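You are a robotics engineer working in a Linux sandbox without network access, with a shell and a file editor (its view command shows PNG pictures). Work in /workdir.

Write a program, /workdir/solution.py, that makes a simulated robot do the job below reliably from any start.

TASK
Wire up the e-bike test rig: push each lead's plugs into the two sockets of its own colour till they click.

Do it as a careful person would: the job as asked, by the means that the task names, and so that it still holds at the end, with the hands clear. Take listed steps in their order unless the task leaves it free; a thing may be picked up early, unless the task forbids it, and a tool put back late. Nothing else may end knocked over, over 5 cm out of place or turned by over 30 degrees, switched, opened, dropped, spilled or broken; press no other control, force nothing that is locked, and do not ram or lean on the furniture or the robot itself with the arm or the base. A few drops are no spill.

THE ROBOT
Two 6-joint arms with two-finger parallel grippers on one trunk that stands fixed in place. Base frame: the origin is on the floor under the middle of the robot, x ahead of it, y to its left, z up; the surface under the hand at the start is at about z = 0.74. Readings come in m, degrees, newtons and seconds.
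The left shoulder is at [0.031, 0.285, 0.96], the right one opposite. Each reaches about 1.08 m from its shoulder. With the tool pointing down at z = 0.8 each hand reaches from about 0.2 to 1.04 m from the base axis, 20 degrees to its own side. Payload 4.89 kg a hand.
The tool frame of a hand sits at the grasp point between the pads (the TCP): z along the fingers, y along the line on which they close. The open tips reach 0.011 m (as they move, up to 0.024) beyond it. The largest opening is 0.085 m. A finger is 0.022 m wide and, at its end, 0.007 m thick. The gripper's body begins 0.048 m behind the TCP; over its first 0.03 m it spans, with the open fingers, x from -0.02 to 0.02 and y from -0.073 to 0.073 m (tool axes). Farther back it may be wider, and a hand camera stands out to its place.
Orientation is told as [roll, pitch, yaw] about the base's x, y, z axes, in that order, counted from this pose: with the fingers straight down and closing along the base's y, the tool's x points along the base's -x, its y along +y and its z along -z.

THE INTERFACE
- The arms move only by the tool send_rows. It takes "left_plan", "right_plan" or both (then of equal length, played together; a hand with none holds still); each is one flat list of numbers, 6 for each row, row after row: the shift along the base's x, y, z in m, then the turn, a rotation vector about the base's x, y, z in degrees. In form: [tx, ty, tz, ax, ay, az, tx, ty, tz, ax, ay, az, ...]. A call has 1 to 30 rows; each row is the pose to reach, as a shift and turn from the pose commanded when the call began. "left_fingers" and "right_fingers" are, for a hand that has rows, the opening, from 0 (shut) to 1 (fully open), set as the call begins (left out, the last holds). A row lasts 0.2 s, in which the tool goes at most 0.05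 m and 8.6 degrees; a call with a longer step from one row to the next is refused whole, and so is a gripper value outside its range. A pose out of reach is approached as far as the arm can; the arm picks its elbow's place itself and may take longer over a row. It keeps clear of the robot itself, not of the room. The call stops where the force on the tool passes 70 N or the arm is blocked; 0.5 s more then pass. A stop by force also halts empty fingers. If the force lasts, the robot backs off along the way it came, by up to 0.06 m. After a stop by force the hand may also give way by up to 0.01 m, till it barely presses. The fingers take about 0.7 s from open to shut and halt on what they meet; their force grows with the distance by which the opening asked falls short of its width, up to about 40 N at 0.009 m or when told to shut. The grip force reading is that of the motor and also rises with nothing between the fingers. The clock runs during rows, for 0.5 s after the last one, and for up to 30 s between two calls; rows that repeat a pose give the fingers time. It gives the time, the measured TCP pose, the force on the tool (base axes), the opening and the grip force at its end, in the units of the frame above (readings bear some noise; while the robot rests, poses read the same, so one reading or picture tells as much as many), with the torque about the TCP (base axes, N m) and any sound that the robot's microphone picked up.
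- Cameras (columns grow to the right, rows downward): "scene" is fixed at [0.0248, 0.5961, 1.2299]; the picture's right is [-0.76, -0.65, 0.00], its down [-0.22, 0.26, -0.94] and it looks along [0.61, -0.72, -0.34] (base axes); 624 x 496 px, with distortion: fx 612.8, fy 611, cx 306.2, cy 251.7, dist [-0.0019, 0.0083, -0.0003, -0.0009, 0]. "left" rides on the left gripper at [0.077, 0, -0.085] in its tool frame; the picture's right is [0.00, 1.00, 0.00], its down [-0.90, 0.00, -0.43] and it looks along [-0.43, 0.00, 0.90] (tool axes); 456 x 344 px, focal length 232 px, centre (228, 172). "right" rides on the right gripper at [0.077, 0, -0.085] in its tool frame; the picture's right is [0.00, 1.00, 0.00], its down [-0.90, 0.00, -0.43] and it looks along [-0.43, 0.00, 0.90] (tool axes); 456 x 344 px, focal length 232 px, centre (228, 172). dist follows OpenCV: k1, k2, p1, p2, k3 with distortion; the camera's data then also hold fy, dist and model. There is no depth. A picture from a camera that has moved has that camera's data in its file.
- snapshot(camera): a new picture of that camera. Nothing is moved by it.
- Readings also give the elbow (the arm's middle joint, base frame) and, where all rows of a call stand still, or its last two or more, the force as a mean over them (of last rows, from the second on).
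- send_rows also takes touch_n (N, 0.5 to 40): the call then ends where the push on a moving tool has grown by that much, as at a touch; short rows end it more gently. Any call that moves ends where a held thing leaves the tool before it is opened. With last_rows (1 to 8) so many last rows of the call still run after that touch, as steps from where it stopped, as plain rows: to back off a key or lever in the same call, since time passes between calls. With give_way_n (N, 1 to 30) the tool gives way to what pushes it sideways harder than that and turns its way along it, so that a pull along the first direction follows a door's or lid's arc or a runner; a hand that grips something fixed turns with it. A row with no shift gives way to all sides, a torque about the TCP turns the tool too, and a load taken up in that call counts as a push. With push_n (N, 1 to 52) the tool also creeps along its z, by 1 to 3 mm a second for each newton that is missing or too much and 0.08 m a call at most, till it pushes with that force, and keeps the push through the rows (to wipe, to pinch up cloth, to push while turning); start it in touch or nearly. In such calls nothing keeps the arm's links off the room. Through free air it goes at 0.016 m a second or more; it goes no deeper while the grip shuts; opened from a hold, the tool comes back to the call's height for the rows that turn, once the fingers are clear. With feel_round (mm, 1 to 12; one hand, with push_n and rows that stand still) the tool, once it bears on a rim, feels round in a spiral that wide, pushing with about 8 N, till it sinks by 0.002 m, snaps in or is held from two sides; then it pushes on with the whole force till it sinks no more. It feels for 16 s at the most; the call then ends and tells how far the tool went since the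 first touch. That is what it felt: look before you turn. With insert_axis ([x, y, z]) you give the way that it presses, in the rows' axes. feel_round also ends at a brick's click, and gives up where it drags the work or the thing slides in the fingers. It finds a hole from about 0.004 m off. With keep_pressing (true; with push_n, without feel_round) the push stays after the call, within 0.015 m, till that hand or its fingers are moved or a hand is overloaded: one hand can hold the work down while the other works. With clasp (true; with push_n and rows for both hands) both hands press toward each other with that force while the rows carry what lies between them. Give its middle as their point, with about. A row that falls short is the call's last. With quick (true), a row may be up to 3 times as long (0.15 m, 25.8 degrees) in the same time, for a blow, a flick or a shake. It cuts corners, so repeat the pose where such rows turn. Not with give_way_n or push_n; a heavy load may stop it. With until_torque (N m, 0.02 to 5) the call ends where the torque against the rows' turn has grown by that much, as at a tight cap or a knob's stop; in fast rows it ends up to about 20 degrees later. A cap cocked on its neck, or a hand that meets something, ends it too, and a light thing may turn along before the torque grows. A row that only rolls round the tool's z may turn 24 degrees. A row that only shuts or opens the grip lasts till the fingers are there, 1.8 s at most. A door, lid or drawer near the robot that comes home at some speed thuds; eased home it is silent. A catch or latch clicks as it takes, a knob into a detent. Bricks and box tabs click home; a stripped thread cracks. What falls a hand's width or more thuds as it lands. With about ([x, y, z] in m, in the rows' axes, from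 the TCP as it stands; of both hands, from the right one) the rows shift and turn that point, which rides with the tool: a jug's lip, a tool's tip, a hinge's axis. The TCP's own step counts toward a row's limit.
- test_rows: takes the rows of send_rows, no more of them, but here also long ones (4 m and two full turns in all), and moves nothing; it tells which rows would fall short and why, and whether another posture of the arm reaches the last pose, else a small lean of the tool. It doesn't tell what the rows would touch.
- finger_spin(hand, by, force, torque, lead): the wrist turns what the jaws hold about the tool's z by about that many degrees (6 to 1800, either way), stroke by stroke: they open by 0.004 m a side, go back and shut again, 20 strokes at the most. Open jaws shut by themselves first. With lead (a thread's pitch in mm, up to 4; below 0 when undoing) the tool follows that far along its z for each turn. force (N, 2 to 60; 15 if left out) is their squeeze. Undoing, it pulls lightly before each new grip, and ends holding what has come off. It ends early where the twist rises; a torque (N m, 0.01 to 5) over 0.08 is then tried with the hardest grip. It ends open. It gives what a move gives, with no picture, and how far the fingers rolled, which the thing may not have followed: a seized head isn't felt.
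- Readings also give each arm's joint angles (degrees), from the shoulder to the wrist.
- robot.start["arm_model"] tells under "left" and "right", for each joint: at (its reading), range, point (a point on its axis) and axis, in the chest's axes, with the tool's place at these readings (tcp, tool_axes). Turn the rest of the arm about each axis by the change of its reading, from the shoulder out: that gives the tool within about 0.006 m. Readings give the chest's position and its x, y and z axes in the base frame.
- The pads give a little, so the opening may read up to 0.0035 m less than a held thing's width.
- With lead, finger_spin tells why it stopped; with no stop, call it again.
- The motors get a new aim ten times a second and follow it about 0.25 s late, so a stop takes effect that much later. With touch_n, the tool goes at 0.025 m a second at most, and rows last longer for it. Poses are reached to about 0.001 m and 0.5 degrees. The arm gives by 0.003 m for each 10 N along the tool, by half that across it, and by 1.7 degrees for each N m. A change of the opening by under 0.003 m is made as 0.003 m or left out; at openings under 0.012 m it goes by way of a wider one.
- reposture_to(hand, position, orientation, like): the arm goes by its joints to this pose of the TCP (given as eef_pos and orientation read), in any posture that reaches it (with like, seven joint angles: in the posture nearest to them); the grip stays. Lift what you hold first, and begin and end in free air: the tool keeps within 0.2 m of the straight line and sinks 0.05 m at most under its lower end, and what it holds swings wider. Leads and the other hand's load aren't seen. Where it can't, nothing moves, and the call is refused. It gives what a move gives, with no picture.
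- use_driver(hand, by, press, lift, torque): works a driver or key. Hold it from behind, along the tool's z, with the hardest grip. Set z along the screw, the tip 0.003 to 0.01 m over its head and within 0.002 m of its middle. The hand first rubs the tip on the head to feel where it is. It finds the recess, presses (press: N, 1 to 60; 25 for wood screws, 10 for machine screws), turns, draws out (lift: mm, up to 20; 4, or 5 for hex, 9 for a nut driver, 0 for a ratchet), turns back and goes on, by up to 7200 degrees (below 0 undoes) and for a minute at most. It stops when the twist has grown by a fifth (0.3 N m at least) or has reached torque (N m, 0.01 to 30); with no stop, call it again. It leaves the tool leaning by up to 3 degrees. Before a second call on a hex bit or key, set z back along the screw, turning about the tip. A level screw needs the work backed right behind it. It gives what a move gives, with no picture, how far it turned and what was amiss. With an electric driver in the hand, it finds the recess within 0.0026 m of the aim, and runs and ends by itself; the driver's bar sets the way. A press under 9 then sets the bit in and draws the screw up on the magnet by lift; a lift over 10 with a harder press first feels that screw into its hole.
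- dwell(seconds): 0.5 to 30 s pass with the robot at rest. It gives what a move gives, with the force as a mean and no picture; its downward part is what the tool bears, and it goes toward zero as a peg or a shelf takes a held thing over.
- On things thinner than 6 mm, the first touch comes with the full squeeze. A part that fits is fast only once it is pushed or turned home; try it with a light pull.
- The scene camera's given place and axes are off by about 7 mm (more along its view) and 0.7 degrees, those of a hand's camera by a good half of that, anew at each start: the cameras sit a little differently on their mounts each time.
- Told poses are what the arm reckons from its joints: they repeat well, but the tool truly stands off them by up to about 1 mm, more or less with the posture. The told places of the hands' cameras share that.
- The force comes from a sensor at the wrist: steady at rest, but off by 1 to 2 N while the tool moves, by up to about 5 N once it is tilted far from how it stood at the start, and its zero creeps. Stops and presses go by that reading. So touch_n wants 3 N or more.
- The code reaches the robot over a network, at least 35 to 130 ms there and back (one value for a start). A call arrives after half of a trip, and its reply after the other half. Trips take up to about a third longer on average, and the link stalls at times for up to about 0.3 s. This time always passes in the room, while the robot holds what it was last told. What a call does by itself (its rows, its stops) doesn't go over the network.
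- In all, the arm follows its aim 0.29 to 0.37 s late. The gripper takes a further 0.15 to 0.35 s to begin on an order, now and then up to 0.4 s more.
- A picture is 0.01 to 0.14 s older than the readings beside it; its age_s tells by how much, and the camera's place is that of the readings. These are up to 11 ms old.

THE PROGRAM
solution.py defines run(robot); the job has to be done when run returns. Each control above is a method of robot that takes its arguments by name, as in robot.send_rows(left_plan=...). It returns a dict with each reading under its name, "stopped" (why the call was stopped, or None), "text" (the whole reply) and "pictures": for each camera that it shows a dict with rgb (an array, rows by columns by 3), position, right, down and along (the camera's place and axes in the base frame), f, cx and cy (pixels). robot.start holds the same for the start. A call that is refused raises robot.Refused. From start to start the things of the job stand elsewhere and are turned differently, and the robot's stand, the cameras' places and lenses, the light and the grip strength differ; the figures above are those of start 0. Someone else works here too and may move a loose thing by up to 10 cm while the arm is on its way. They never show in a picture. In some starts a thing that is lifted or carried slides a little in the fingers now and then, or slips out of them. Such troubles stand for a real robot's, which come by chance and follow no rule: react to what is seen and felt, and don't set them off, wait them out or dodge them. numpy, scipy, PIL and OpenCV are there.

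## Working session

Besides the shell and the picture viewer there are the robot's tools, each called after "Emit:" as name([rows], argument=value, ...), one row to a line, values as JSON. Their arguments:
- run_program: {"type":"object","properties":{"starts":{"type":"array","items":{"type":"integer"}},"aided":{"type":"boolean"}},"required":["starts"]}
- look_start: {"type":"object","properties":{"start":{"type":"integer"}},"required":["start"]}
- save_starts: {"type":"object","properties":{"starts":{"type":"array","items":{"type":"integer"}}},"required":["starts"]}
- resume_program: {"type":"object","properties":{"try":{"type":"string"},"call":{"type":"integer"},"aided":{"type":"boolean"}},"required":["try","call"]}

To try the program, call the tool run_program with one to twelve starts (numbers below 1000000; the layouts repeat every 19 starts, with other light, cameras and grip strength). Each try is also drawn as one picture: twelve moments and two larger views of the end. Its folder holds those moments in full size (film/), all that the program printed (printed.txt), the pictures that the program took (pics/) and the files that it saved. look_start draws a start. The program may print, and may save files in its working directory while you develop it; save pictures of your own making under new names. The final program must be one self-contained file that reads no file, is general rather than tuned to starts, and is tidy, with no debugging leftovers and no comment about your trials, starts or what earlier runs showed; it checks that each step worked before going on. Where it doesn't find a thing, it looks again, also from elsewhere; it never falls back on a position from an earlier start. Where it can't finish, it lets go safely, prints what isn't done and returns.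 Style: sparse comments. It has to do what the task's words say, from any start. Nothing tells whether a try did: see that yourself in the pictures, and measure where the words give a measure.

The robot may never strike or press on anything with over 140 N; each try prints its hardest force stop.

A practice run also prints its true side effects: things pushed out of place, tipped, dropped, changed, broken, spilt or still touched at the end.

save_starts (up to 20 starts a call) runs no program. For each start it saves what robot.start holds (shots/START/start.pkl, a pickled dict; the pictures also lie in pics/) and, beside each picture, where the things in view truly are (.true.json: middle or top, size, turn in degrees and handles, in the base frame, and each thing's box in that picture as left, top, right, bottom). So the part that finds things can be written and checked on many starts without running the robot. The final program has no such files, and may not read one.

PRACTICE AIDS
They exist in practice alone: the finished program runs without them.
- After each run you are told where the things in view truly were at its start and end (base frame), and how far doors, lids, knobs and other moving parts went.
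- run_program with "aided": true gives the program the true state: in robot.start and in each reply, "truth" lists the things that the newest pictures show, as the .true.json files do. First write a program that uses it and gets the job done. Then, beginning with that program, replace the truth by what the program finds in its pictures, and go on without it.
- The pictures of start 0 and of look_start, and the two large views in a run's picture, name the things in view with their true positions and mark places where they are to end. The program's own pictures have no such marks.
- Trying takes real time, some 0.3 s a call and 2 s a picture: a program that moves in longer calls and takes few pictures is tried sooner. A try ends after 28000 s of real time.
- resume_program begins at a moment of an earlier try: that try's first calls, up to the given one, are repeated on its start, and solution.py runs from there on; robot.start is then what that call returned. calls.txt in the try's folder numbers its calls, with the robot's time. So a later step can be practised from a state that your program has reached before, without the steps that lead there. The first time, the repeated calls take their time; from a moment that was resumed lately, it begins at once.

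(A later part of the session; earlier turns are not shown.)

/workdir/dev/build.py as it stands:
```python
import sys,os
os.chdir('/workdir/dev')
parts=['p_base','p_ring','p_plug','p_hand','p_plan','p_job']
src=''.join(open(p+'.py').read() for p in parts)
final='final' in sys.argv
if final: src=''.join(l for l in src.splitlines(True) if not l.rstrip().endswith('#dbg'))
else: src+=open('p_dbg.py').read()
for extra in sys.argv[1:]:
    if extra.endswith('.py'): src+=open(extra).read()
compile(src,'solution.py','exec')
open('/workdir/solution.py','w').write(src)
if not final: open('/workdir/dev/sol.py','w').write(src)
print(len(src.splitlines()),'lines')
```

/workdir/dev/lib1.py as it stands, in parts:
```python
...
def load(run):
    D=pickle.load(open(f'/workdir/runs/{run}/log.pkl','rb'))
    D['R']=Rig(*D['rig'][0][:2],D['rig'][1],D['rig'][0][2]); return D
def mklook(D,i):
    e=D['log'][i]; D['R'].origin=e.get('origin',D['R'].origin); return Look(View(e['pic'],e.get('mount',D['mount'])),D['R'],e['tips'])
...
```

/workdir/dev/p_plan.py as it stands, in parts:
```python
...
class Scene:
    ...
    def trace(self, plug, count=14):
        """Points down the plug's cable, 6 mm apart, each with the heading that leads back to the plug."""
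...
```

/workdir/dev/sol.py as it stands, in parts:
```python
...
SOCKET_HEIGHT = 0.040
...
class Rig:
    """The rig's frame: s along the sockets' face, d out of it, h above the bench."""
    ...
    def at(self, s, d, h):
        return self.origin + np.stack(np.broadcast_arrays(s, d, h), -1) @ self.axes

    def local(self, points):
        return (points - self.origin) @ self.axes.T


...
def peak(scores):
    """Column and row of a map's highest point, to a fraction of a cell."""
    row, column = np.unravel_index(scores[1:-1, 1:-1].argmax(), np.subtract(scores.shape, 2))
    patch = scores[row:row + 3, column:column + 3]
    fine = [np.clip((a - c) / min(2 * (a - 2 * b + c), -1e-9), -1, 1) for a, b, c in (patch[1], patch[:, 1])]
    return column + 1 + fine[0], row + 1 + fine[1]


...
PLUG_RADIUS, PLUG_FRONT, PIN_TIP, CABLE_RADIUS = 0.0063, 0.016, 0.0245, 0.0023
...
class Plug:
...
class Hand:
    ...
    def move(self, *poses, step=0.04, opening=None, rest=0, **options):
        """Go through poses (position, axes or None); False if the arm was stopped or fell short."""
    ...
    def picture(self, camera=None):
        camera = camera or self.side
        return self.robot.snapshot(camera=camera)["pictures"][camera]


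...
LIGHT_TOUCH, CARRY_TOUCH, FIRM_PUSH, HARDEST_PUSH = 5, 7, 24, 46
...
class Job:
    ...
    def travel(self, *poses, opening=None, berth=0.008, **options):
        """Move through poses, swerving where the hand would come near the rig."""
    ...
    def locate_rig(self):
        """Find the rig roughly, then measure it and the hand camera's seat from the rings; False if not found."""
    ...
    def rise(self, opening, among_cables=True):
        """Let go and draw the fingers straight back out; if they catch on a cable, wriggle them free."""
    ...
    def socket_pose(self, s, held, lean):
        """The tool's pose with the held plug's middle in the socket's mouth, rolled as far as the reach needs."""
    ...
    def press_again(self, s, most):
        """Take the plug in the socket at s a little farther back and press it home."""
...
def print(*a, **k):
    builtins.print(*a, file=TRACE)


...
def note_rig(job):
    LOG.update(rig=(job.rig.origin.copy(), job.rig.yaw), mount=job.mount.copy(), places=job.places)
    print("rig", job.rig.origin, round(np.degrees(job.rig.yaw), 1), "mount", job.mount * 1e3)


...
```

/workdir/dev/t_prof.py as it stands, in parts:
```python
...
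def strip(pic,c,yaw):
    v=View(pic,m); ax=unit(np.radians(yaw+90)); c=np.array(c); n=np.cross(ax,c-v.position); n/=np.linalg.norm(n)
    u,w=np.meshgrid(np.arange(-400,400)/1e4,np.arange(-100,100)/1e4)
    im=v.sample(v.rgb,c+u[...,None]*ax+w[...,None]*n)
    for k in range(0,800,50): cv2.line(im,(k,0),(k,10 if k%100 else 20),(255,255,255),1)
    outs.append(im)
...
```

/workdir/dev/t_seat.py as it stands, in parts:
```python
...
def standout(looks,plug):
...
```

```bash
cd /workdir/dev && cat lib1.py t_seat.py | head -120; cat odd.py
```

```text
import sys,pickle,time,re; sys.path.insert(0,'/workdir/dev')
from sol import *
from builtins import print
from PIL import Image, ImageDraw
import glob
def load(run):
    D=pickle.load(open(f'/workdir/runs/{run}/log.pkl','rb'))
    D['R']=Rig(*D['rig'][0][:2],D['rig'][1],D['rig'][0][2]); return D
def mklook(D,i):
    e=D['log'][i]; D['R'].origin=e.get('origin',D['R'].origin); return Look(View(e['pic'],e.get('mount',D['mount'])),D['R'],e['tips'])
def mkscene(D,i):
    n=0
    while i+n<len(D['log']) and D['log'][i+n]['tag']=='survey' and n<4: n+=1
    return Scene([mklook(D,i+k) for k in range(n)],D['R'],D['log'][i]['seated'])
RGB=dict(red=(220,30,30),purple=(140,50,200),blue=(30,90,230),green=(20,160,60),white=(200,200,200),yellow=(230,200,0))
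def draw(sc,k=2000,grips=()):
    rig=sc.rig; W=Image.new('RGB',(int(0.87*k),int(0.28*k)+int(0.06*k)),(40,40,40)); dr=ImageDraw.Draw(W)
    xy=lambda s,d:((s+0.42)*k,(0.28-d)*k)
    for c,P in sc.cloud.items():
        L=rig.local(P); L=L[np.argsort(L[:,2])]
        for s,d,h in L:
            x,y=xy(s,d); col=RGB[c]
            if h>0.0196: dr.rectangle((x-1,y-1,x+1,y+1),fill=tuple(int(0.5*v+127) for v in col))
            else: dr.rectangle((x-1,y-1,x+1,y+1),fill=tuple(int(0.7*v) for v in col))
            dr.point((x,0.34*k-h*k),fill=col)
    for c,ps in sc.plugs.items():
        for p in ps:
            a,b=rig.local(p.centre+np.outer([-0.0245,0.0245],plug_axes(p.pose)))
            dr.line(xy(*a[:2])+xy(*b[:2]),fill=(0,255,255)); x,y=xy(*b[:2]); dr.ellipse((x-2,y-2,x+2,y+2),fill=(0,255,255))
            dr.text(xy(*a[:2]),'%.2f h%.0f'%(p.score,rig.local(p.centre)[2]*1e3),fill=(255,255,255))
    for c in COLOURS:
        for s in SOCKETS[c]:
            x,y=xy(s,0); dr.rectangle((x-10,y-3,x+10,y+3),fill=RGB[c] if s in sc.seated else None,outline=RGB[c])
    return W
def stack(ims,out,cols=1):
    w=max(i.width for i in ims); h=max(i.height for i in ims)
    W=Image.new('RGB',(w*cols,h*((len(ims)+cols-1)//cols)))
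    for k,im in enumerate(ims): W.paste(im,(w*(k%cols),h*(k//cols)))
    W.save('/workdir/view/'+out+'.png')
def hovered(D,i):
    """scene refined with hover look at index i, and the plug hovered over"""
    j=i-1
    while D['log'][j]['tag']!='survey': j-=1
    while j>0 and D['log'][j-1]['tag']=='survey' and D['log'][j-1]['seated']==D['log'][j]['seated'] and i-j<4: j-=1
    sc=mkscene(D,j); e=D['log'][i]; aim=e['p']+0.095*e['R'][:,2]
    p=min(sc.loose(),key=lambda p:np.linalg.norm(p.centre-aim))
    return sc,sc.refine(mklook(D,i),p) or p
def local_draw(sc,p,grip=None,goal=None,k=2400,size=460):
    """obstacles round a plug, rig face at the bottom"""
    rig=sc.rig; W=Image.new('RGB',(size,size),(30,30,30)); dr=ImageDraw.Draw(W); P=sc.obstacles(p,sc.trace(p)[:4]); P=P[np.argsort(P[:,2])]
    c0=rig.local(p.centre)
    def xy(q): s,d,_=rig.local(q[:3])-c0; return (size/2+s*k,size*0.65-d*k)
    dr.line([(0,size*0.65+c0[1]*k),(size,size*0.65+c0[1]*k)],fill=(120,120,120))
    for q in P:
        h=(q[2]-rig.bench); x,y=xy(q); c=[(60,60,255),(0,200,255),(0,220,0),(255,255,0),(255,128,0),(255,0,0),(255,0,255)][int(np.clip(h/0.0065,0,6))]; r=q[3]*k
        dr.ellipse((x-r,y-r,x+r,y+r),fill=c)
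    def plug(pose,c):
        for q in plug_balls(pose): x,y=xy(q); r=q[3]*k; dr.ellipse((x-r,y-r,x+r,y+r),outline=c)
    plug(p.pose,(255,255,255))
    for q,_ in sc.trace(p): x,y=xy(q); dr.ellipse((x-2,y-2,x+2,y+2),outline=(255,255,255))
    def box(pos,axes,o,c):
        for sg in (1,-1): dr.polygon([xy(pos+axes@(x,sg*y,TIP)) for x,y in ((.011,o/2),(-.011,o/2),(-.011,o/2+.007),(.011,o/2+.007))],outline=c)
    if grip:
        box(grip.position,grip.axes,grip.opening,(255,255,255))
        if grip.entry is not None: box(grip.position+grip.entry,grip.axes,0,(0,255,0))
        if np.linalg.norm(grip.exit)>1e-4: box(grip.position+grip.exit,grip.axes,2*grip.radius,(255,120,120))
    if goal:
        box(goal[0],goal[1],2*grip.radius,(255,255,0)); Rr=goal[1]@grip.axes.T; p=grip.aligned(p)
        plug(np.r_[goal[0]+Rr@(p.centre-grip.position),p.heading+Rotation.from_matrix(Rr).as_rotvec()[2],0],(255,255,0))
    return W
from lib1 import *
from scipy import ndimage
def standout(looks,plug):
    t=np.arange(-0.034,0.001,0.0005); y=np.linspace(-0.009,0.009,25); axis=plug_axes(plug.pose); shifts=np.arange(-0.004,0.0091,0.00025)
    tot=np.zeros(len(shifts)); n=0
    for look in looks:
        side=np.cross(axis,plug.centre-look.view.position); dist=np.linalg.norm(plug.centre-look.view.position); sin=np.linalg.norm(side)/dist; side/=np.linalg.norm(side)
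        px=look.view.project(plug.centre+t[:,None,None]*axis+y[:,None]*side)
        if not look.shows(px).all() or sin<0.6: continue
        w=sample(look.tints[plug.colour],px).mean(1)*0.018
        clear=ndimage.minimum_filter1d(sample(look.others(plug.colour),px).mean(1)<0.12,5)
        if clear.sum()<35: continue
        r=np.interp(t-shifts[:,None],np.r_[-0.025,OUTLINE_T],np.r_[CABLE_RADIUS,OUTLINE_R])
        model=ndimage.gaussian_filter1d(2*r,dist/look.view.focal[0]/0.0005,axis=1,mode='nearest')
        e=(w-model)[:,clear]; e=e-np.median(e,1,keepdims=True)
        tot+=np.minimum(np.abs(e),0.0012).sum(1)/dist**2; n+=1
    return (shifts[tot.argmin()],n) if n else (np.nan,0)
if __name__=='__main__':
  for run in ['009_start0','010_start1','010_start2','010_start3','010_start4']:
    D=load(run); rig=D['R']; S=[i for i,e in enumerate(D['log']) if e['tag']=='survey'][::4]
    for i in S[-7::6]:
        looks=[mklook(D,i+k) for k in range(4)]; seated=D['log'][i]['seated']
        print(run,i,' '.join('%s%+.1f/%d'%(c[0],v[0]*1e3,v[1]) for s,c in sorted(seated.items()) for v in [standout(looks,Plug(c,np.r_[rig.at(D['places'][s],PLUG_FRONT,SOCKET_HEIGHT),rig.inward,0],1))]))
import sys,re,glob
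# print only the irregular rounds of traces
for pat in sys.argv[1:]:
  for f in sorted(glob.glob(f'/workdir/runs/{pat}/trace.txt'),key=lambda f:int(re.search(r'start(\d+)',f).group(1))):
    print('=====',f.split('/')[-2])
    for b in open(f).read().split('\n#')[1:]:
        L=b.splitlines()
        if not re.search(r'!!|shift|MISS|LOST|GONE|fail|not taken|feel|Traceback|miss',b) and (b.count('push')==b.count('snap') or 'again' in b and ' to ' not in b): continue
        out=[re.sub(r' call \d+ t\d+ real \d+ seated',' n',L[0])]
        for l in L[1:]:
            l=l.strip()
            if l.startswith('short') or 'held' in l or l.startswith('INJECT'):
                if l.startswith('short') and not re.search(r'width (1[23]|[34])\.',l): out.append(l)
                continue
            l=re.sub(r' \[[a-z]-?\d.*?\]','',l); l=re.sub(r' err.*','',l); l=re.sub(r'grip at \[.*?\] r6 face -?\d+','',l) if l.startswith('body') else l
            l=re.sub(r'\s+',' ',l).replace('. ',' ').replace('.]',']').replace(' entry None','').replace(' exit [-0 0]','').replace(' exit [0 0]','').replace(' low 0.6','')
            if l.startswith('feel'): l=l[:60]
            out.append(l[:170])
        print('#'+'; '.join(out))
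```

```bash
cd /workdir/dev && cat > t_seat2.py <<'E'
from t_seat import *
import os
allv=[]
for f in sorted(glob.glob('/workdir/runs/01[45]_start*/log.pkl')):
    run=f.split('/')[-2]
    D=load(run); rig=D['R']; S=[i for i,e in enumerate(D['log']) if e['tag']=='survey'][::4]
    i=S[-1]
    looks=[mklook(D,i+k) for k in range(4)]; seated=D['log'][i]['seated']
    vs=[(c,)+standout(looks,Plug(c,np.r_[rig.at(D['places'][s],PLUG_FRONT,SOCKET_HEIGHT),rig.inward,0],1)) for s,c in sorted(seated.items())]
    print(run,' '.join('%s%+.1f/%d'%(c[0],v*1e3,n) for c,v,n in vs)); allv+=[v for c,v,n in vs]
a=np.array(allv)*1e3; print(np.isnan(a).sum(),len(a),np.nanpercentile(a,[0,1,5,50,95,99,100]))
E
python t_seat2.py
```

```text
014_start10 y+1.5/1 w+2.5/2 b+nan/0 y+nan/0 w+nan/0 g+8.5/1 b+9.0/1 p-1.0/2 r-0.2/2 g+0.0/2 p+nan/0 r+nan/0
014_start11 y+4.3/1 w+1.8/1 b-2.0/1 y+nan/0 w+nan/0 g+8.8/1 b+nan/0 p+0.3/1 r+3.3/1 g+0.8/1 p+nan/0 r+nan/0
014_start12 y-0.5/1 w+0.5/2 b+0.5/1 y+nan/0 w+nan/0 g+7.8/1 b+8.5/1 p-0.2/2 r+0.3/2 g+0.3/2 p+nan/0 r+nan/0
014_start13 y+0.5/1 w+1.5/2 b+0.0/1 y+nan/0 w+nan/0 g+7.5/1 b-1.7/1 p-0.7/2 g+0.3/2 p+nan/0 r+nan/0
014_start14 y+0.3/1 w+2.8/1 b+0.0/1 y+nan/0 w+nan/0 g+8.0/1 b+nan/0 p+0.5/1 r+0.8/1 g+0.5/1 p+nan/0 r+nan/0
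014_start15 y+5.0/1 w+1.5/2 b-0.7/1 y+nan/0 w+nan/0 g+7.8/1 b-1.2/1 p-0.7/2 r-0.5/2 g+0.0/2 p+nan/0 r+nan/0
014_start16 y+2.8/1 w+1.0/2 b+1.5/1 y+nan/0 w+nan/0 g+7.5/1 b+nan/0 p+0.8/1 r+1.8/1 g+0.0/1 p+nan/0 r+nan/0
014_start17 y-0.7/1 w+2.5/2 b+0.8/1 y+0.8/1 w+1.3/2 g+4.3/2 b+5.3/3 p+6.5/3 r+1.0/3 g+0.3/2 p+nan/0 r+nan/0
014_start18 y-0.7/1 w+0.3/2 b-0.5/1 y+nan/0 w+nan/0 g+nan/0 b+nan/0 p+1.8/2 r+0.5/2 g-0.2/2 p+nan/0 r+nan/0
014_start7 y+1.3/1 w+2.8/2 b+1.0/1 y+nan/0 w+nan/0 g+8.8/1 b+nan/0 p+0.0/2 r+0.0/2 g+0.8/2 p+nan/0 r+nan/0
014_start8 y-1.7/1 w+0.3/2 b+0.5/1 y+nan/0 w+nan/0 g+nan/0 b-1.0/1 p+0.8/2 r-0.7/2 g-0.5/2 p+0.8/1 r+0.5/1
014_start9 y+0.0/1 w+1.5/2 b+nan/0 y+nan/0 w+nan/0 g+7.5/1 b-4.0/1 p+1.3/1 r+3.3/1 g+0.3/1 p+nan/0 r+nan/0
015_start19 y+0.5/1 w+0.8/1 b+nan/0 y+nan/0 w+nan/0 g+8.0/1 b+nan/0 p+0.3/1 r+2.8/1 g+1.0/1 p+nan/0 r+nan/0
015_start20 y+0.5/1 w+2.3/1 b+0.3/1 y+nan/0 w+nan/0 g-1.0/1 b+nan/0 p+1.5/1 r+2.0/1 g+1.5/1 p+nan/0 r+nan/0
015_start22 y+5.3/1 w+2.5/1 b+1.0/1 y+nan/0 w+nan/0 g-2.0/1 b+nan/0 p+1.3/1 r+4.8/1 g+0.5/1 p+nan/0 r+nan/0
015_start26 y+1.5/1 w+1.0/2 b+2.3/1 y+nan/0 w+nan/0 g+7.5/1 b+7.3/1 p+2.3/2 r+2.3/2 g+0.5/2 p+nan/0 r+nan/0
015_start28 y+4.8/1 w+2.0/2 b+0.5/1 y+nan/0 w+nan/0 g+9.0/1 b-2.7/1 p+0.5/2 r-0.5/2 g+0.8/2 p+nan/0 r+nan/0
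015_start30 y+1.0/1 w+1.5/2 b+1.0/1 y+nan/0 w+nan/0 g-2.2/1 b-2.2/1 p-0.5/2 r-0.2/1 g+0.8/1 p+nan/0 r+nan/0
015_start32 y+4.3/1 w+1.3/2 b+nan/0 y+nan/0 w+nan/0 g+9.0/1 b+1.0/1 p-0.7/2 r+3.3/2 g-0.5/2 p+nan/0 r+nan/0
015_start33 y+0.8/1 w+1.5/2 b+0.8/1 y+nan/0 w+nan/0 g-0.5/1 b-1.7/1 p-0.2/2 r+0.8/2 g+0.8/2 p+nan/0 r+nan/0
015_start34 y+0.8/1 w+0.5/2 b+0.8/1 y+nan/0 w+nan/0 g+9.0/1 b+8.0/1 p+4.8/2 r-0.7/2 g+0.0/2 p+nan/0 r+nan/0
015_start35 y+0.8/1 w+1.0/1 b+0.8/1 y+nan/0 w+nan/0 g-2.2/1 b+nan/0 p+0.8/1 r+0.3/1 g+3.3/1 p+nan/0 r+nan/0
015_start36 y+2.5/1 w+0.3/2 b+nan/0 y+nan/0 w+nan/0 g+8.0/1 b-0.2/1 p-0.7/2 r-0.2/2 g+0.8/2 p+nan/0 r+nan/0
015_start37 y+1.0/1 w+2.0/2 b+nan/0 y+nan/0 w+nan/0 g-3.0/1 b+nan/0 p+1.8/1 r-0.5/1 g+0.5/1 p+nan/0 r+nan/0
110 287 [-4.   -2.81 -1.75  0.75  8.    9.    9.  ]
```

```bash
cd /workdir/runs/015_start19 && ls; sed -n '520,548p' calls.txt | cut -c1-260; sed -n '118,134p' trace.txt | cut -c1-200
```

```text
calls.txt
film
film.png
log.pkl
pics
printed.txt
solution.py
trace.txt
520 936.1 s send_rows
521 938.0 s send_rows
522 939.3 s send_rows
523 940.6 s send_rows
524 941.7 s send_rows
525 943.0 s send_rows
526 944.7 s send_rows
527 946.0 s send_rows
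528 948.1 s send_rows
529 952.0 s send_rows
530 953.9 s send_rows
531 955.1 s send_rows
532 956.4 s send_rows
533 957.5 s send_rows
534 958.8 s send_rows
535 959.9 s send_rows
536 960.8 s send_rows
537 962.5 s send_rows
538 963.7 s send_rows
539 965.8 s send_rows
540 965.9 s snapshot
541 967.6 s send_rows
542 967.6 s snapshot
543 970.0 s send_rows
544 970.0 s snapshot
545 971.9 s send_rows
546 972.0 s snapshot
   push | 19.8 14N  | 19.5 23N  | 18.4 28N 
   again -48 width 13.3
   push | 19.8 15N  | 19.5 24N  | 18.6 27N 
   again -16 width 12.7
   push | 19.5 14N  | 19.4 20N  | 19.0 28N 
   again 16 width 12.4
   push | 19.3 14N  | 19.5 20N  | 19.0 28N 
   again 48 width 12.7
   push | 19.2 15N  | 19.2 21N  | 19.0 28N 
   again 80 width 12.7
   push | 19.0 13N  | 18.8 20N  | 18.5 27N 
   again 150 width 12.4
   push | 19.7 13N  | 19.6 18N  | 19.4 25N 
   again 290 width 13.3
   !! t960 stopped in row 2 (left hand): the force on the tool passed its limit at 81 N (the readings are from after the stop); the commanded pose is now the mea F [-6.8, 5.9, 1.0]
   push | 18.9 10N  | 18.8 17N  | 18.5 23N  | 15.3 11N  | 12.5 7N 
#112 call 546 t972 real 2362 seated 12
```

```bash
cd /workdir/dev && cat mkresume.py resume.py; head -5 /workdir/runs/015_start19/calls.txt; ls /workdir/runs/015_start19/film
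```

```text
from lib1 import *
D=load(sys.argv[1]); call=int(sys.argv[2]); e=[e for e in D['log'] if e['call']<=call+1][-1]
open('resume.py','w').write(f'''

def resumed(job):
    job.rig=Rig(*{D['rig'][0][:2].tolist()},{float(D['rig'][1])},{float(D['rig'][0][2])}); job.mount=np.array({D['mount'].tolist()})
    job.places={ {k:float(v) for k,v in D['places'].items()} }; job.seated={e['seated']}
    note_rig(job); return True
Job.locate_rig=resumed
''')


def resumed(job):
    job.rig=Rig(*[0.5799606383792216, -0.053629609608809525],0.0005274619338368078,0.7408618812436234); job.mount=np.array([0.00031072536969272893, -0.00039652778551280956, -0.0025359580190619786, 0.0003617414887671855, -0.0003660009323453691, -0.0003998577741596985])
    job.places={0.08: 0.07991546056003604, 0.29: 0.28982911435460923, 0.048: 0.047943985571736965, 0.22: 0.2199194066632178, 0.016: 0.016044275411074158, -0.15: -0.14986278422602523, -0.016: -0.015968395245783428, 0.15: 0.14989280900422144, -0.048: -0.047963099643248394, -0.22: -0.21986431145351926, -0.08: -0.07999637712328539, -0.29: -0.2898903220807919}; job.seated={0.15: 'green', -0.016: 'green', -0.22: 'white', -0.048: 'white', -0.15: 'blue', 0.016: 'blue', 0.22: 'purple', 0.048: 'purple', -0.08: 'yellow', -0.29: 'yellow', 0.08: 'red', 0.29: 'red'}
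    note_rig(job); return True
Job.locate_rig=resumed
1 2.5 s send_rows
2 2.5 s snapshot
3 7.1 s send_rows
4 7.2 s snapshot
5 10.7 s send_rows
00_0s.png
01_41s.png
02_72s.png
03_117s.png
04_167s.png
05_241s.png
06_309s.png
07_434s.png
08_601s.png
09_789s.png
10_875s.png
11_972s.png
```

```bash
cd /workdir/dev && cat > mkx.py <<'E'
from lib1 import *
D=load(sys.argv[1]); call=int(sys.argv[2]); e=[e for e in D['log'] if e['call']<=call+1][-1]
open('x0.py','w').write(f'''

def resumed(job):
    job.rig=Rig(*{e['origin'][:2].tolist()},{float(D['rig'][1])},{float(D['rig'][0][2])}); job.mount=np.array({e['mount'].tolist()})
    job.places={ {k:float(v) for k,v in D['places'].items()} }; job.filled={e['seated']}
    note_rig(job); return True
Job.locate_rig=resumed
''')
E
python mkx.py 015_start19 527 && cat > x1.py <<'E'

def _x(robot):
    job=Job(robot); job.locate_rig(); hand=job.hand
    old=hand.read
    def read(reply):
        old(reply)
        builtins.print("t%.1f"%reply["time"], (job.rig.local(hand.position)*1e3).round(1), reply["left_orientation"], "F",(job.rig.axes@hand.force).round(1), "T",reply["left_wrist_torque"], "w%.1f"%(hand.width*1e3), reply["left_joint angles"], hand.heard, str(reply.get("stopped"))[:90])
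    hand.read=read
    oldpush=job.push
    def push(*a):
        hand.picture(); hand.picture("scene")
        r=oldpush(*a)
        hand.picture(); hand.picture("scene")
        return r
    job.push=push
    job.press_again(0.29,FIRM_PUSH)
_run=_x
E
python build.py x0.py x1.py
```

```text
1505 lines
```

Emit:
resume_program(try="015_start19", call=527)

```text
start 19: the program ran to its end; ended at 965 s after 15 calls; force stops 1, the hardest at 73 N; side effects: none; picture: runs/016_start19/film.png
truly, at the start (base frame, m): red lead middle [0.914, 0.092, 0.743]; red plug middle [0.918, -0.005, 0.746], turned 169.0 degrees; red plug middle [0.876, 0.002, 0.746], turned 169.0 degrees; purple lead middle [0.818, 0.021, 0.743]; purple plug middle [0.854, -0.07, 0.746], turned -171.0 degrees; purple plug middle [0.812, -0.076, 0.746], turned -171.0 degrees; green lead middle [0.592, 0.032, 0.743]; green plug middle [0.611, -0.063, 0.746], turned 179.0 degrees; green plug middle [0.569, -0.062, 0.746], turned 179.0 degrees; blue lead middle [0.713, 0.044, 0.743]; blue plug middle [0.731, -0.052, 0.746], turned 178.0 degrees; blue plug middle [0.689, -0.051, 0.746], turned 178.0 degrees; white lead middle [0.475, 0.051, 0.743]; white plug middle [0.477, -0.046, 0.746], turned 169.0 degrees; white plug middle [0.436, -0.038, 0.746], turned 169.0 degrees; yellow lead middle [0.37, 0.059, 0.743]
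truly, at the end (base frame, m): red lead middle [0.811, -0.012, 0.773]; red plug middle [0.92, -0.089, 0.78], turned 179.0 degrees; red plug middle [0.71, -0.089, 0.779], turned 179.0 degrees; purple lead middle [0.77, -0.025, 0.768]; purple plug middle [0.85, -0.089, 0.78], turned -25.0 degrees; purple plug middle [0.678, -0.089, 0.78], turned 180.0 degrees; green lead middle [0.697, -0.005, 0.764]; green plug middle [0.78, -0.089, 0.78], turned 180.0 degrees; green plug middle [0.614, -0.089, 0.78], turned 179.0 degrees; blue lead middle [0.564, -0.004, 0.765]; blue plug middle [0.646, -0.089, 0.78], turned 180.0 degrees; blue plug middle [0.48, -0.089, 0.78], turned 180.0 degrees; white lead middle [0.487, -0.013, 0.763]; white plug middle [0.582, -0.089, 0.78], turned 180.0 degrees; white plug middle [0.41, -0.089, 0.78], turned 180.0 degrees; yellow lead middle [0.449, -0.014, 0.767]
t948.1 [258.6  43.9 127.2] [20.7, -14.3, -95.4] F [-0.2 -1.9 -0.6] T [0.21, -0.05, 0.07] w20.5 [20.1, 62.7, 0.0, 43.2, 129.7, 82.3, -71.0]  None
t952.0 [283.   24.2  58.4] [20.7, -14.3, -95.4] F [ 0.2 -2.  -0.5] T [0.24, 0.02, 0.06] w20.5 [20.7, 73.6, 0.0, 31.4, 128.9, 82.6, -70.4]  None
t953.8 [283.   24.3  58.4] [20.7, -14.3, -95.3] F [-0.2 -1.5 -0.1] T [0.24, 0.0, 0.09] w13.3 [20.7, 73.6, 0.0, 31.4, 128.9, 82.6, -70.4]  None
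t955.2 [283.1  23.5  58.5] [20.4, -13.9, -95.2] F [-4.4  8.3  1.3] T [0.38, 0.06, 0.05] w13.3 [20.9, 74.1, 0.0, 30.2, 127.8, 83.0, -70.3]  None
t956.5 [283.1  23.3  58.5] [20.3, -13.6, -94.9] F [-6.7 14.6  1. ] T [0.48, 0.07, 0.1] w13.3 [21.0, 74.2, 0.0, 29.7, 127.3, 83.4, -70.1]  None
t957.6 [283.2  23.1  58.4] [20.1, -13.2, -94.7] F [-8.4 21.2  1.3] T [0.68, 0.14, 0.13] w13.3 [21.1, 74.5, 0.0, 29.0, 126.6, 83.8, -69.9]  None
t958.9 [283.2  19.4  57.9] [20.3, -14.9, -95.5] F [-4.4  9.7 -0.5] T [0.27, -0.01, 0.01] w12.7 [20.9, 74.5, 0.0, 29.6, 127.8, 81.9, -70.3]  None
t959.9 [282.8  17.7  58.3] [20.4, -15.6, -95.7] F [-0.1 -2.1  0.2] T [0.15, 0.0, 0.05] w12.7 [20.7, 74.2, 0.0, 30.2, 128.5, 81.2, -70.2]  stopped in row 2 (left hand): the force on the tool passed its limit at 73 N (the readings
t960.8 [282.8  17.7  58.4] [20.4, -15.5, -95.7] F [-2.7  1.   0.2] T [0.22, -0.03, 0.05] w12.7 [20.8, 74.3, 0.0, 30.0, 128.2, 81.3, -70.2]  None
t963.0 [282.7  17.7  58.3] [20.5, -15.6, -95.7] F [ 0.1 -1.9 -0.4] T [0.23, 0.0, 0.06] w19.5 [20.8, 74.2, 0.0, 30.3, 128.6, 81.2, -70.3]  None
t964.5 [268.4  29.8 100.2] [20.5, -15.2, -95.7] F [-0.5 -2.5 -0.5] T [0.31, -0.08, 0.09] w19.5 [20.5, 67.3, 0.0, 38.1, 129.3, 81.5, -70.7]  None
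   !! t960 stopped in row 2 (left hand): the force on the tool passed its limit at 73 N (the readings are from after the stop); the commanded pose is now the mea F [-0.1, -2.1, 0.2]
   push | 18.2 10N  | 18.0 16N  | 17.8 23N  | 14.1 11N  | 12.4 -1N
```

```bash
cd /workdir/runs/016_start19 && ls pics && python -c "
from PIL import Image
import glob
fs=sorted(glob.glob('pics/*.png'))
ims=[Image.open(f).convert('RGB') for f in fs][-4:]
W=Image.new('RGB',(1248+200,992))
for k,im in enumerate(ims):
    if im.width<500: im=im.resize((684,516))
    W.paste(im,((k%2)*700,(k//2)*496))
W.save('/workdir/view/a.png')"
```

```text
584_left.json
584_left.png
585_scene.json
585_scene.png
592_left.json
592_left.png
593_scene.json
593_scene.png
```

View /workdir/view/a.png

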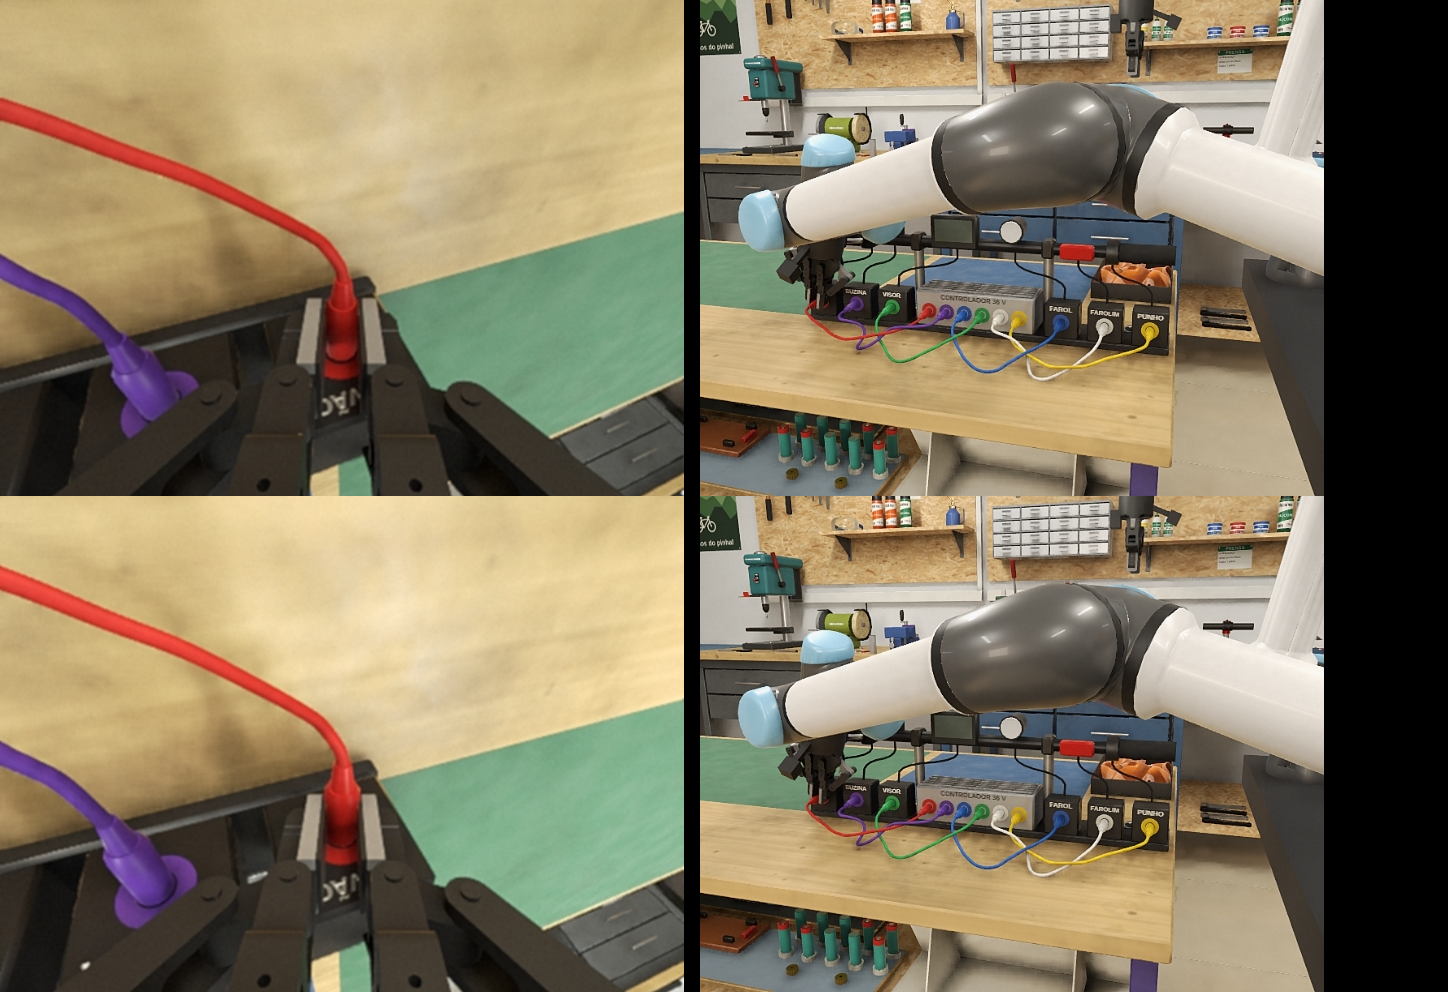

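```bash
cd /workdir/runs && python - <<'E'
import glob,re
import numpy as np
n=0; snapd=[]; peak=[]
for f in sorted(glob.glob('01[2345]*/trace.txt')):
    L=open(f).read().splitlines()
    for i,l in enumerate(L):
        if not l.strip().startswith('push'): continue
        st=[(float(a),float(b),bool(c)) for a,b,c in re.findall(r'\| (-?[\d.]+) (-?\d+)N (snap)?',l)]
        n+=1; mx=0; flag=''
        for d,F,s in st:
            if s: snapd.append(d); peak.append(mx); break
            if F<mx-6: flag+=' DROP'
            if d<13.5: flag+=' FLOOR'
            mx=max(mx,F)
        if flag: print(f.split('/')[0],flag,L[i-1].strip()[:22],l.strip()[:170])
print(n,np.percentile(snapd,[0,1,5,50,95,100]),np.percentile(peak,[0,5,50,95,99,100]))
E
```

```text
012_start4  FLOOR FLOOR grab -0.016 True 0.012 push | 17.9 11N  | 16.1 16N  | 15.8 24N  | 15.7 31N  | 14.6 36N  | 11.4 36N  | 10.2 40N
012_start4  FLOOR grab 0.15 True 0.0128  push | 17.7 7N  | 16.4 13N  | 15.5 18N  | 15.3 26N  | 15.0 34N  | 14.3 39N  | 9.9 35N
012_start4  FLOOR FLOOR grab -0.15 True 0.0124 push | 15.6 4N  | 15.5 11N  | 15.3 21N  | 15.0 32N  | 14.6 36N  | 12.0 39N  | 9.7 41N
014_start15  FLOOR FLOOR FLOOR pre held [-1.1 -0.  19 push | 21.9 21N  | 20.3 24N  | 17.3 23N  | 15.0 23N  | 12.0 25N  | 10.2 28N  | 10.1 35N
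014_start15  FLOOR FLOOR FLOOR pre held [-0.4  0.  19 push | 21.0 18N  | 20.8 25N  | 19.2 28N  | 16.2 28N  | 11.9 27N  | 10.5 29N  | 10.4 38N
015_start19  DROP DROP FLOOR !! t960 stopped in row push | 18.9 10N  | 18.8 17N  | 18.5 23N  | 15.3 11N  | 12.5 7N
015_start26  FLOOR FLOOR FLOOR feel [ 0.25  22.497 -0 push | 22.4 10N  | 22.4 21N  | 21.1 26N  | 18.6 27N  | 16.6 30N  | 13.7 32N  | 11.4 32N  | 9.8 36N  | 9.6 43N
015_start30  FLOOR FLOOR feel [ 0.005 21.672 -6 push | 21.3 12N  | 21.2 18N  | 21.1 27N  | 19.9 34N  | 17.9 37N  | 15.3 39N  | 12.7 39N  | 9.3 38N
400 [12.1 14.1 15.  16.2 17.6 19.3] [ 0.  0. 14. 21. 23. 33.]
```

```bash
cd /workdir/dev && cat > x1.py <<'E'

def _x(robot):
    job=Job(robot); job.locate_rig(); hand=job.hand; outward=job.rig.axes[1]
    for s,start in ((0.29,0.043),(0.22,0.043),(0.016,0.043),(-0.048,0.038),(-0.29,0.038),(-0.15,0.022)):
        mouth, axes = job.socket_pose(s, np.array([0.0, 0.0, 0.018]), 15)
        position = mouth + start * outward
        job.travel((position - 0.075 * axes[:, 2], axes), opening=0.02, berth=0.001, rest=3)
        ok=hand.move((position, None), step=0.005, touch_n=CARRY_TOUCH)
        hand.move(opening=0.0, rest=4)
        hand.picture()
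        idle=hand.force; out="%s %s %s w%.1f"%(s,start,ok,hand.width*1e3)
        for d in np.arange(start-0.003,start-0.035,-0.003):
            hand.move((mouth + d * outward, None), step=0.003, rest=1)
            depth, force = (hand.position - mouth) @ outward, (hand.force - idle) @ outward
            out+=" | %.1f %.0fN w%.1f %s"%(depth*1e3,force,hand.width*1e3,hand.heard)
            if hand.halted or force>44 or depth<0.016: break
        hand.picture()
        hand.move((hand.position - 0.0007 * outward, None), step=0.004)
        job.rise(0.02, among_cables=False)
        builtins.print(out)
_run=_x
E
python build.py x0.py x1.py
```

```text
1509 lines
```

Emit:
resume_program(try="015_start19", call=527)

```text
start 19: the program ran to its end; ended at 1090 s after 100 calls; force stops 0; side effects: none; picture: runs/017_start19/film.png
truly, at the start (base frame, m): red lead middle [0.914, 0.092, 0.743]; red plug middle [0.918, -0.005, 0.746], turned 169.0 degrees; red plug middle [0.876, 0.002, 0.746], turned 169.0 degrees; purple lead middle [0.818, 0.021, 0.743]; purple plug middle [0.854, -0.07, 0.746], turned -171.0 degrees; purple plug middle [0.812, -0.076, 0.746], turned -171.0 degrees; green lead middle [0.592, 0.032, 0.743]; green plug middle [0.611, -0.063, 0.746], turned 179.0 degrees; green plug middle [0.569, -0.062, 0.746], turned 179.0 degrees; blue lead middle [0.713, 0.044, 0.743]; blue plug middle [0.731, -0.052, 0.746], turned 178.0 degrees; blue plug middle [0.689, -0.051, 0.746], turned 178.0 degrees; white lead middle [0.475, 0.051, 0.743]; white plug middle [0.477, -0.046, 0.746], turned 169.0 degrees; white plug middle [0.436, -0.038, 0.746], turned 169.0 degrees; yellow lead middle [0.37, 0.059, 0.743]
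truly, at the end (base frame, m): red lead middle [0.814, -0.014, 0.774]; red plug middle [0.92, -0.088, 0.78], turned 180.0 degrees; red plug middle [0.71, -0.089, 0.779], turned 179.0 degrees; purple lead middle [0.771, -0.025, 0.767]; purple plug middle [0.851, -0.089, 0.78], turned 50.0 degrees; purple plug middle [0.678, -0.089, 0.78], turned 180.0 degrees; green lead middle [0.697, -0.005, 0.764]; green plug middle [0.78, -0.089, 0.78], turned -180.0 degrees; green plug middle [0.614, -0.089, 0.78], turned 179.0 degrees; blue lead middle [0.564, -0.004, 0.765]; blue plug middle [0.646, -0.089, 0.78], turned -180.0 degrees; blue plug middle [0.48, -0.089, 0.78], turned 180.0 degrees; white lead middle [0.486, -0.012, 0.763]; white plug middle [0.582, -0.089, 0.78], turned -180.0 degrees; white plug middle [0.41, -0.089, 0.78], turned 180.0 degrees; yellow lead middle [0.448, -0.014, 0.766]
0.29 0.043 True w3.1 | 44.2 7N w3.1  | 43.8 12N w3.7  | 42.9 17N w3.7  | 41.8 21N w3.7  | 41.5 27N w3.7  | 40.2 32N w3.7  | 37.3 32N w3.7  | 34.2 33N w3.7  | 32.1 34N w3.7  | 31.1 39N w3.7  | 29.8 43N w3.7 
0.22 0.043 True w10.5 | 42.8 7N w10.5  | 42.7 12N w10.5  | 42.6 20N w10.5  | 42.5 27N w10.5  | 42.1 35N w10.5  | 42.0 43N w10.5  | 41.2 46N w10.9 
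0.016 0.043 True w10.5 | 42.8 8N w10.5  | 42.7 14N w10.5  | 42.5 23N w10.5  | 42.4 32N w10.5  | 42.2 40N w10.5  | 40.6 45N w11.2 
-0.048 0.038 True w12.7 | 37.7 9N w12.7  | 37.5 16N w12.7  | 37.1 24N w12.7  | 34.5 27N w12.7  | 31.4 24N w12.7  | 28.0 24N w12.7  | 26.0 26N w12.7  | 24.4 30N w12.7  | 22.7 34N w12.7  | 20.9 37N w12.7  | 14.8 27N w12.4 
-0.29 0.038 True w12.4 | 37.6 10N w12.4  | 37.5 16N w12.4  | 36.8 24N w12.4  | 34.5 28N w12.4  | 30.2 24N w12.4  | 27.6 25N w12.4  | 25.6 27N w12.4  | 24.3 32N w12.4  | 22.6 36N w12.4  | 20.3 38N w12.4  | 17.4 39N w12.4 
-0.15 0.022 True w13.3 | 21.6 9N w13.3  | 21.4 18N w12.7  | 21.0 24N w12.7  | 19.8 29N w12.7  | 17.5 32N w12.7  | 14.5 31N w12.7 
rig [ 0.63  -0.104  0.742] -0.0 mount [ 1.531 -0.678 -5.617 -3.073 -2.919 -0.44 ]
```

```bash
cd /workdir/runs/017_start19 && python -c "
from PIL import Image
import glob
fs=sorted(glob.glob('pics/*left.png'))[-12:]
W=Image.new('RGB',(6*260,2*340))
for k,f in enumerate(fs):
    im=Image.open(f).convert('RGB').crop((163,130,293,300)).resize((260,340),Image.LANCZOS)
    W.paste(im,((k//2)*260,(k%2)*340))
W.save('/workdir/view/a.png')"
```

```text
(no output)
```

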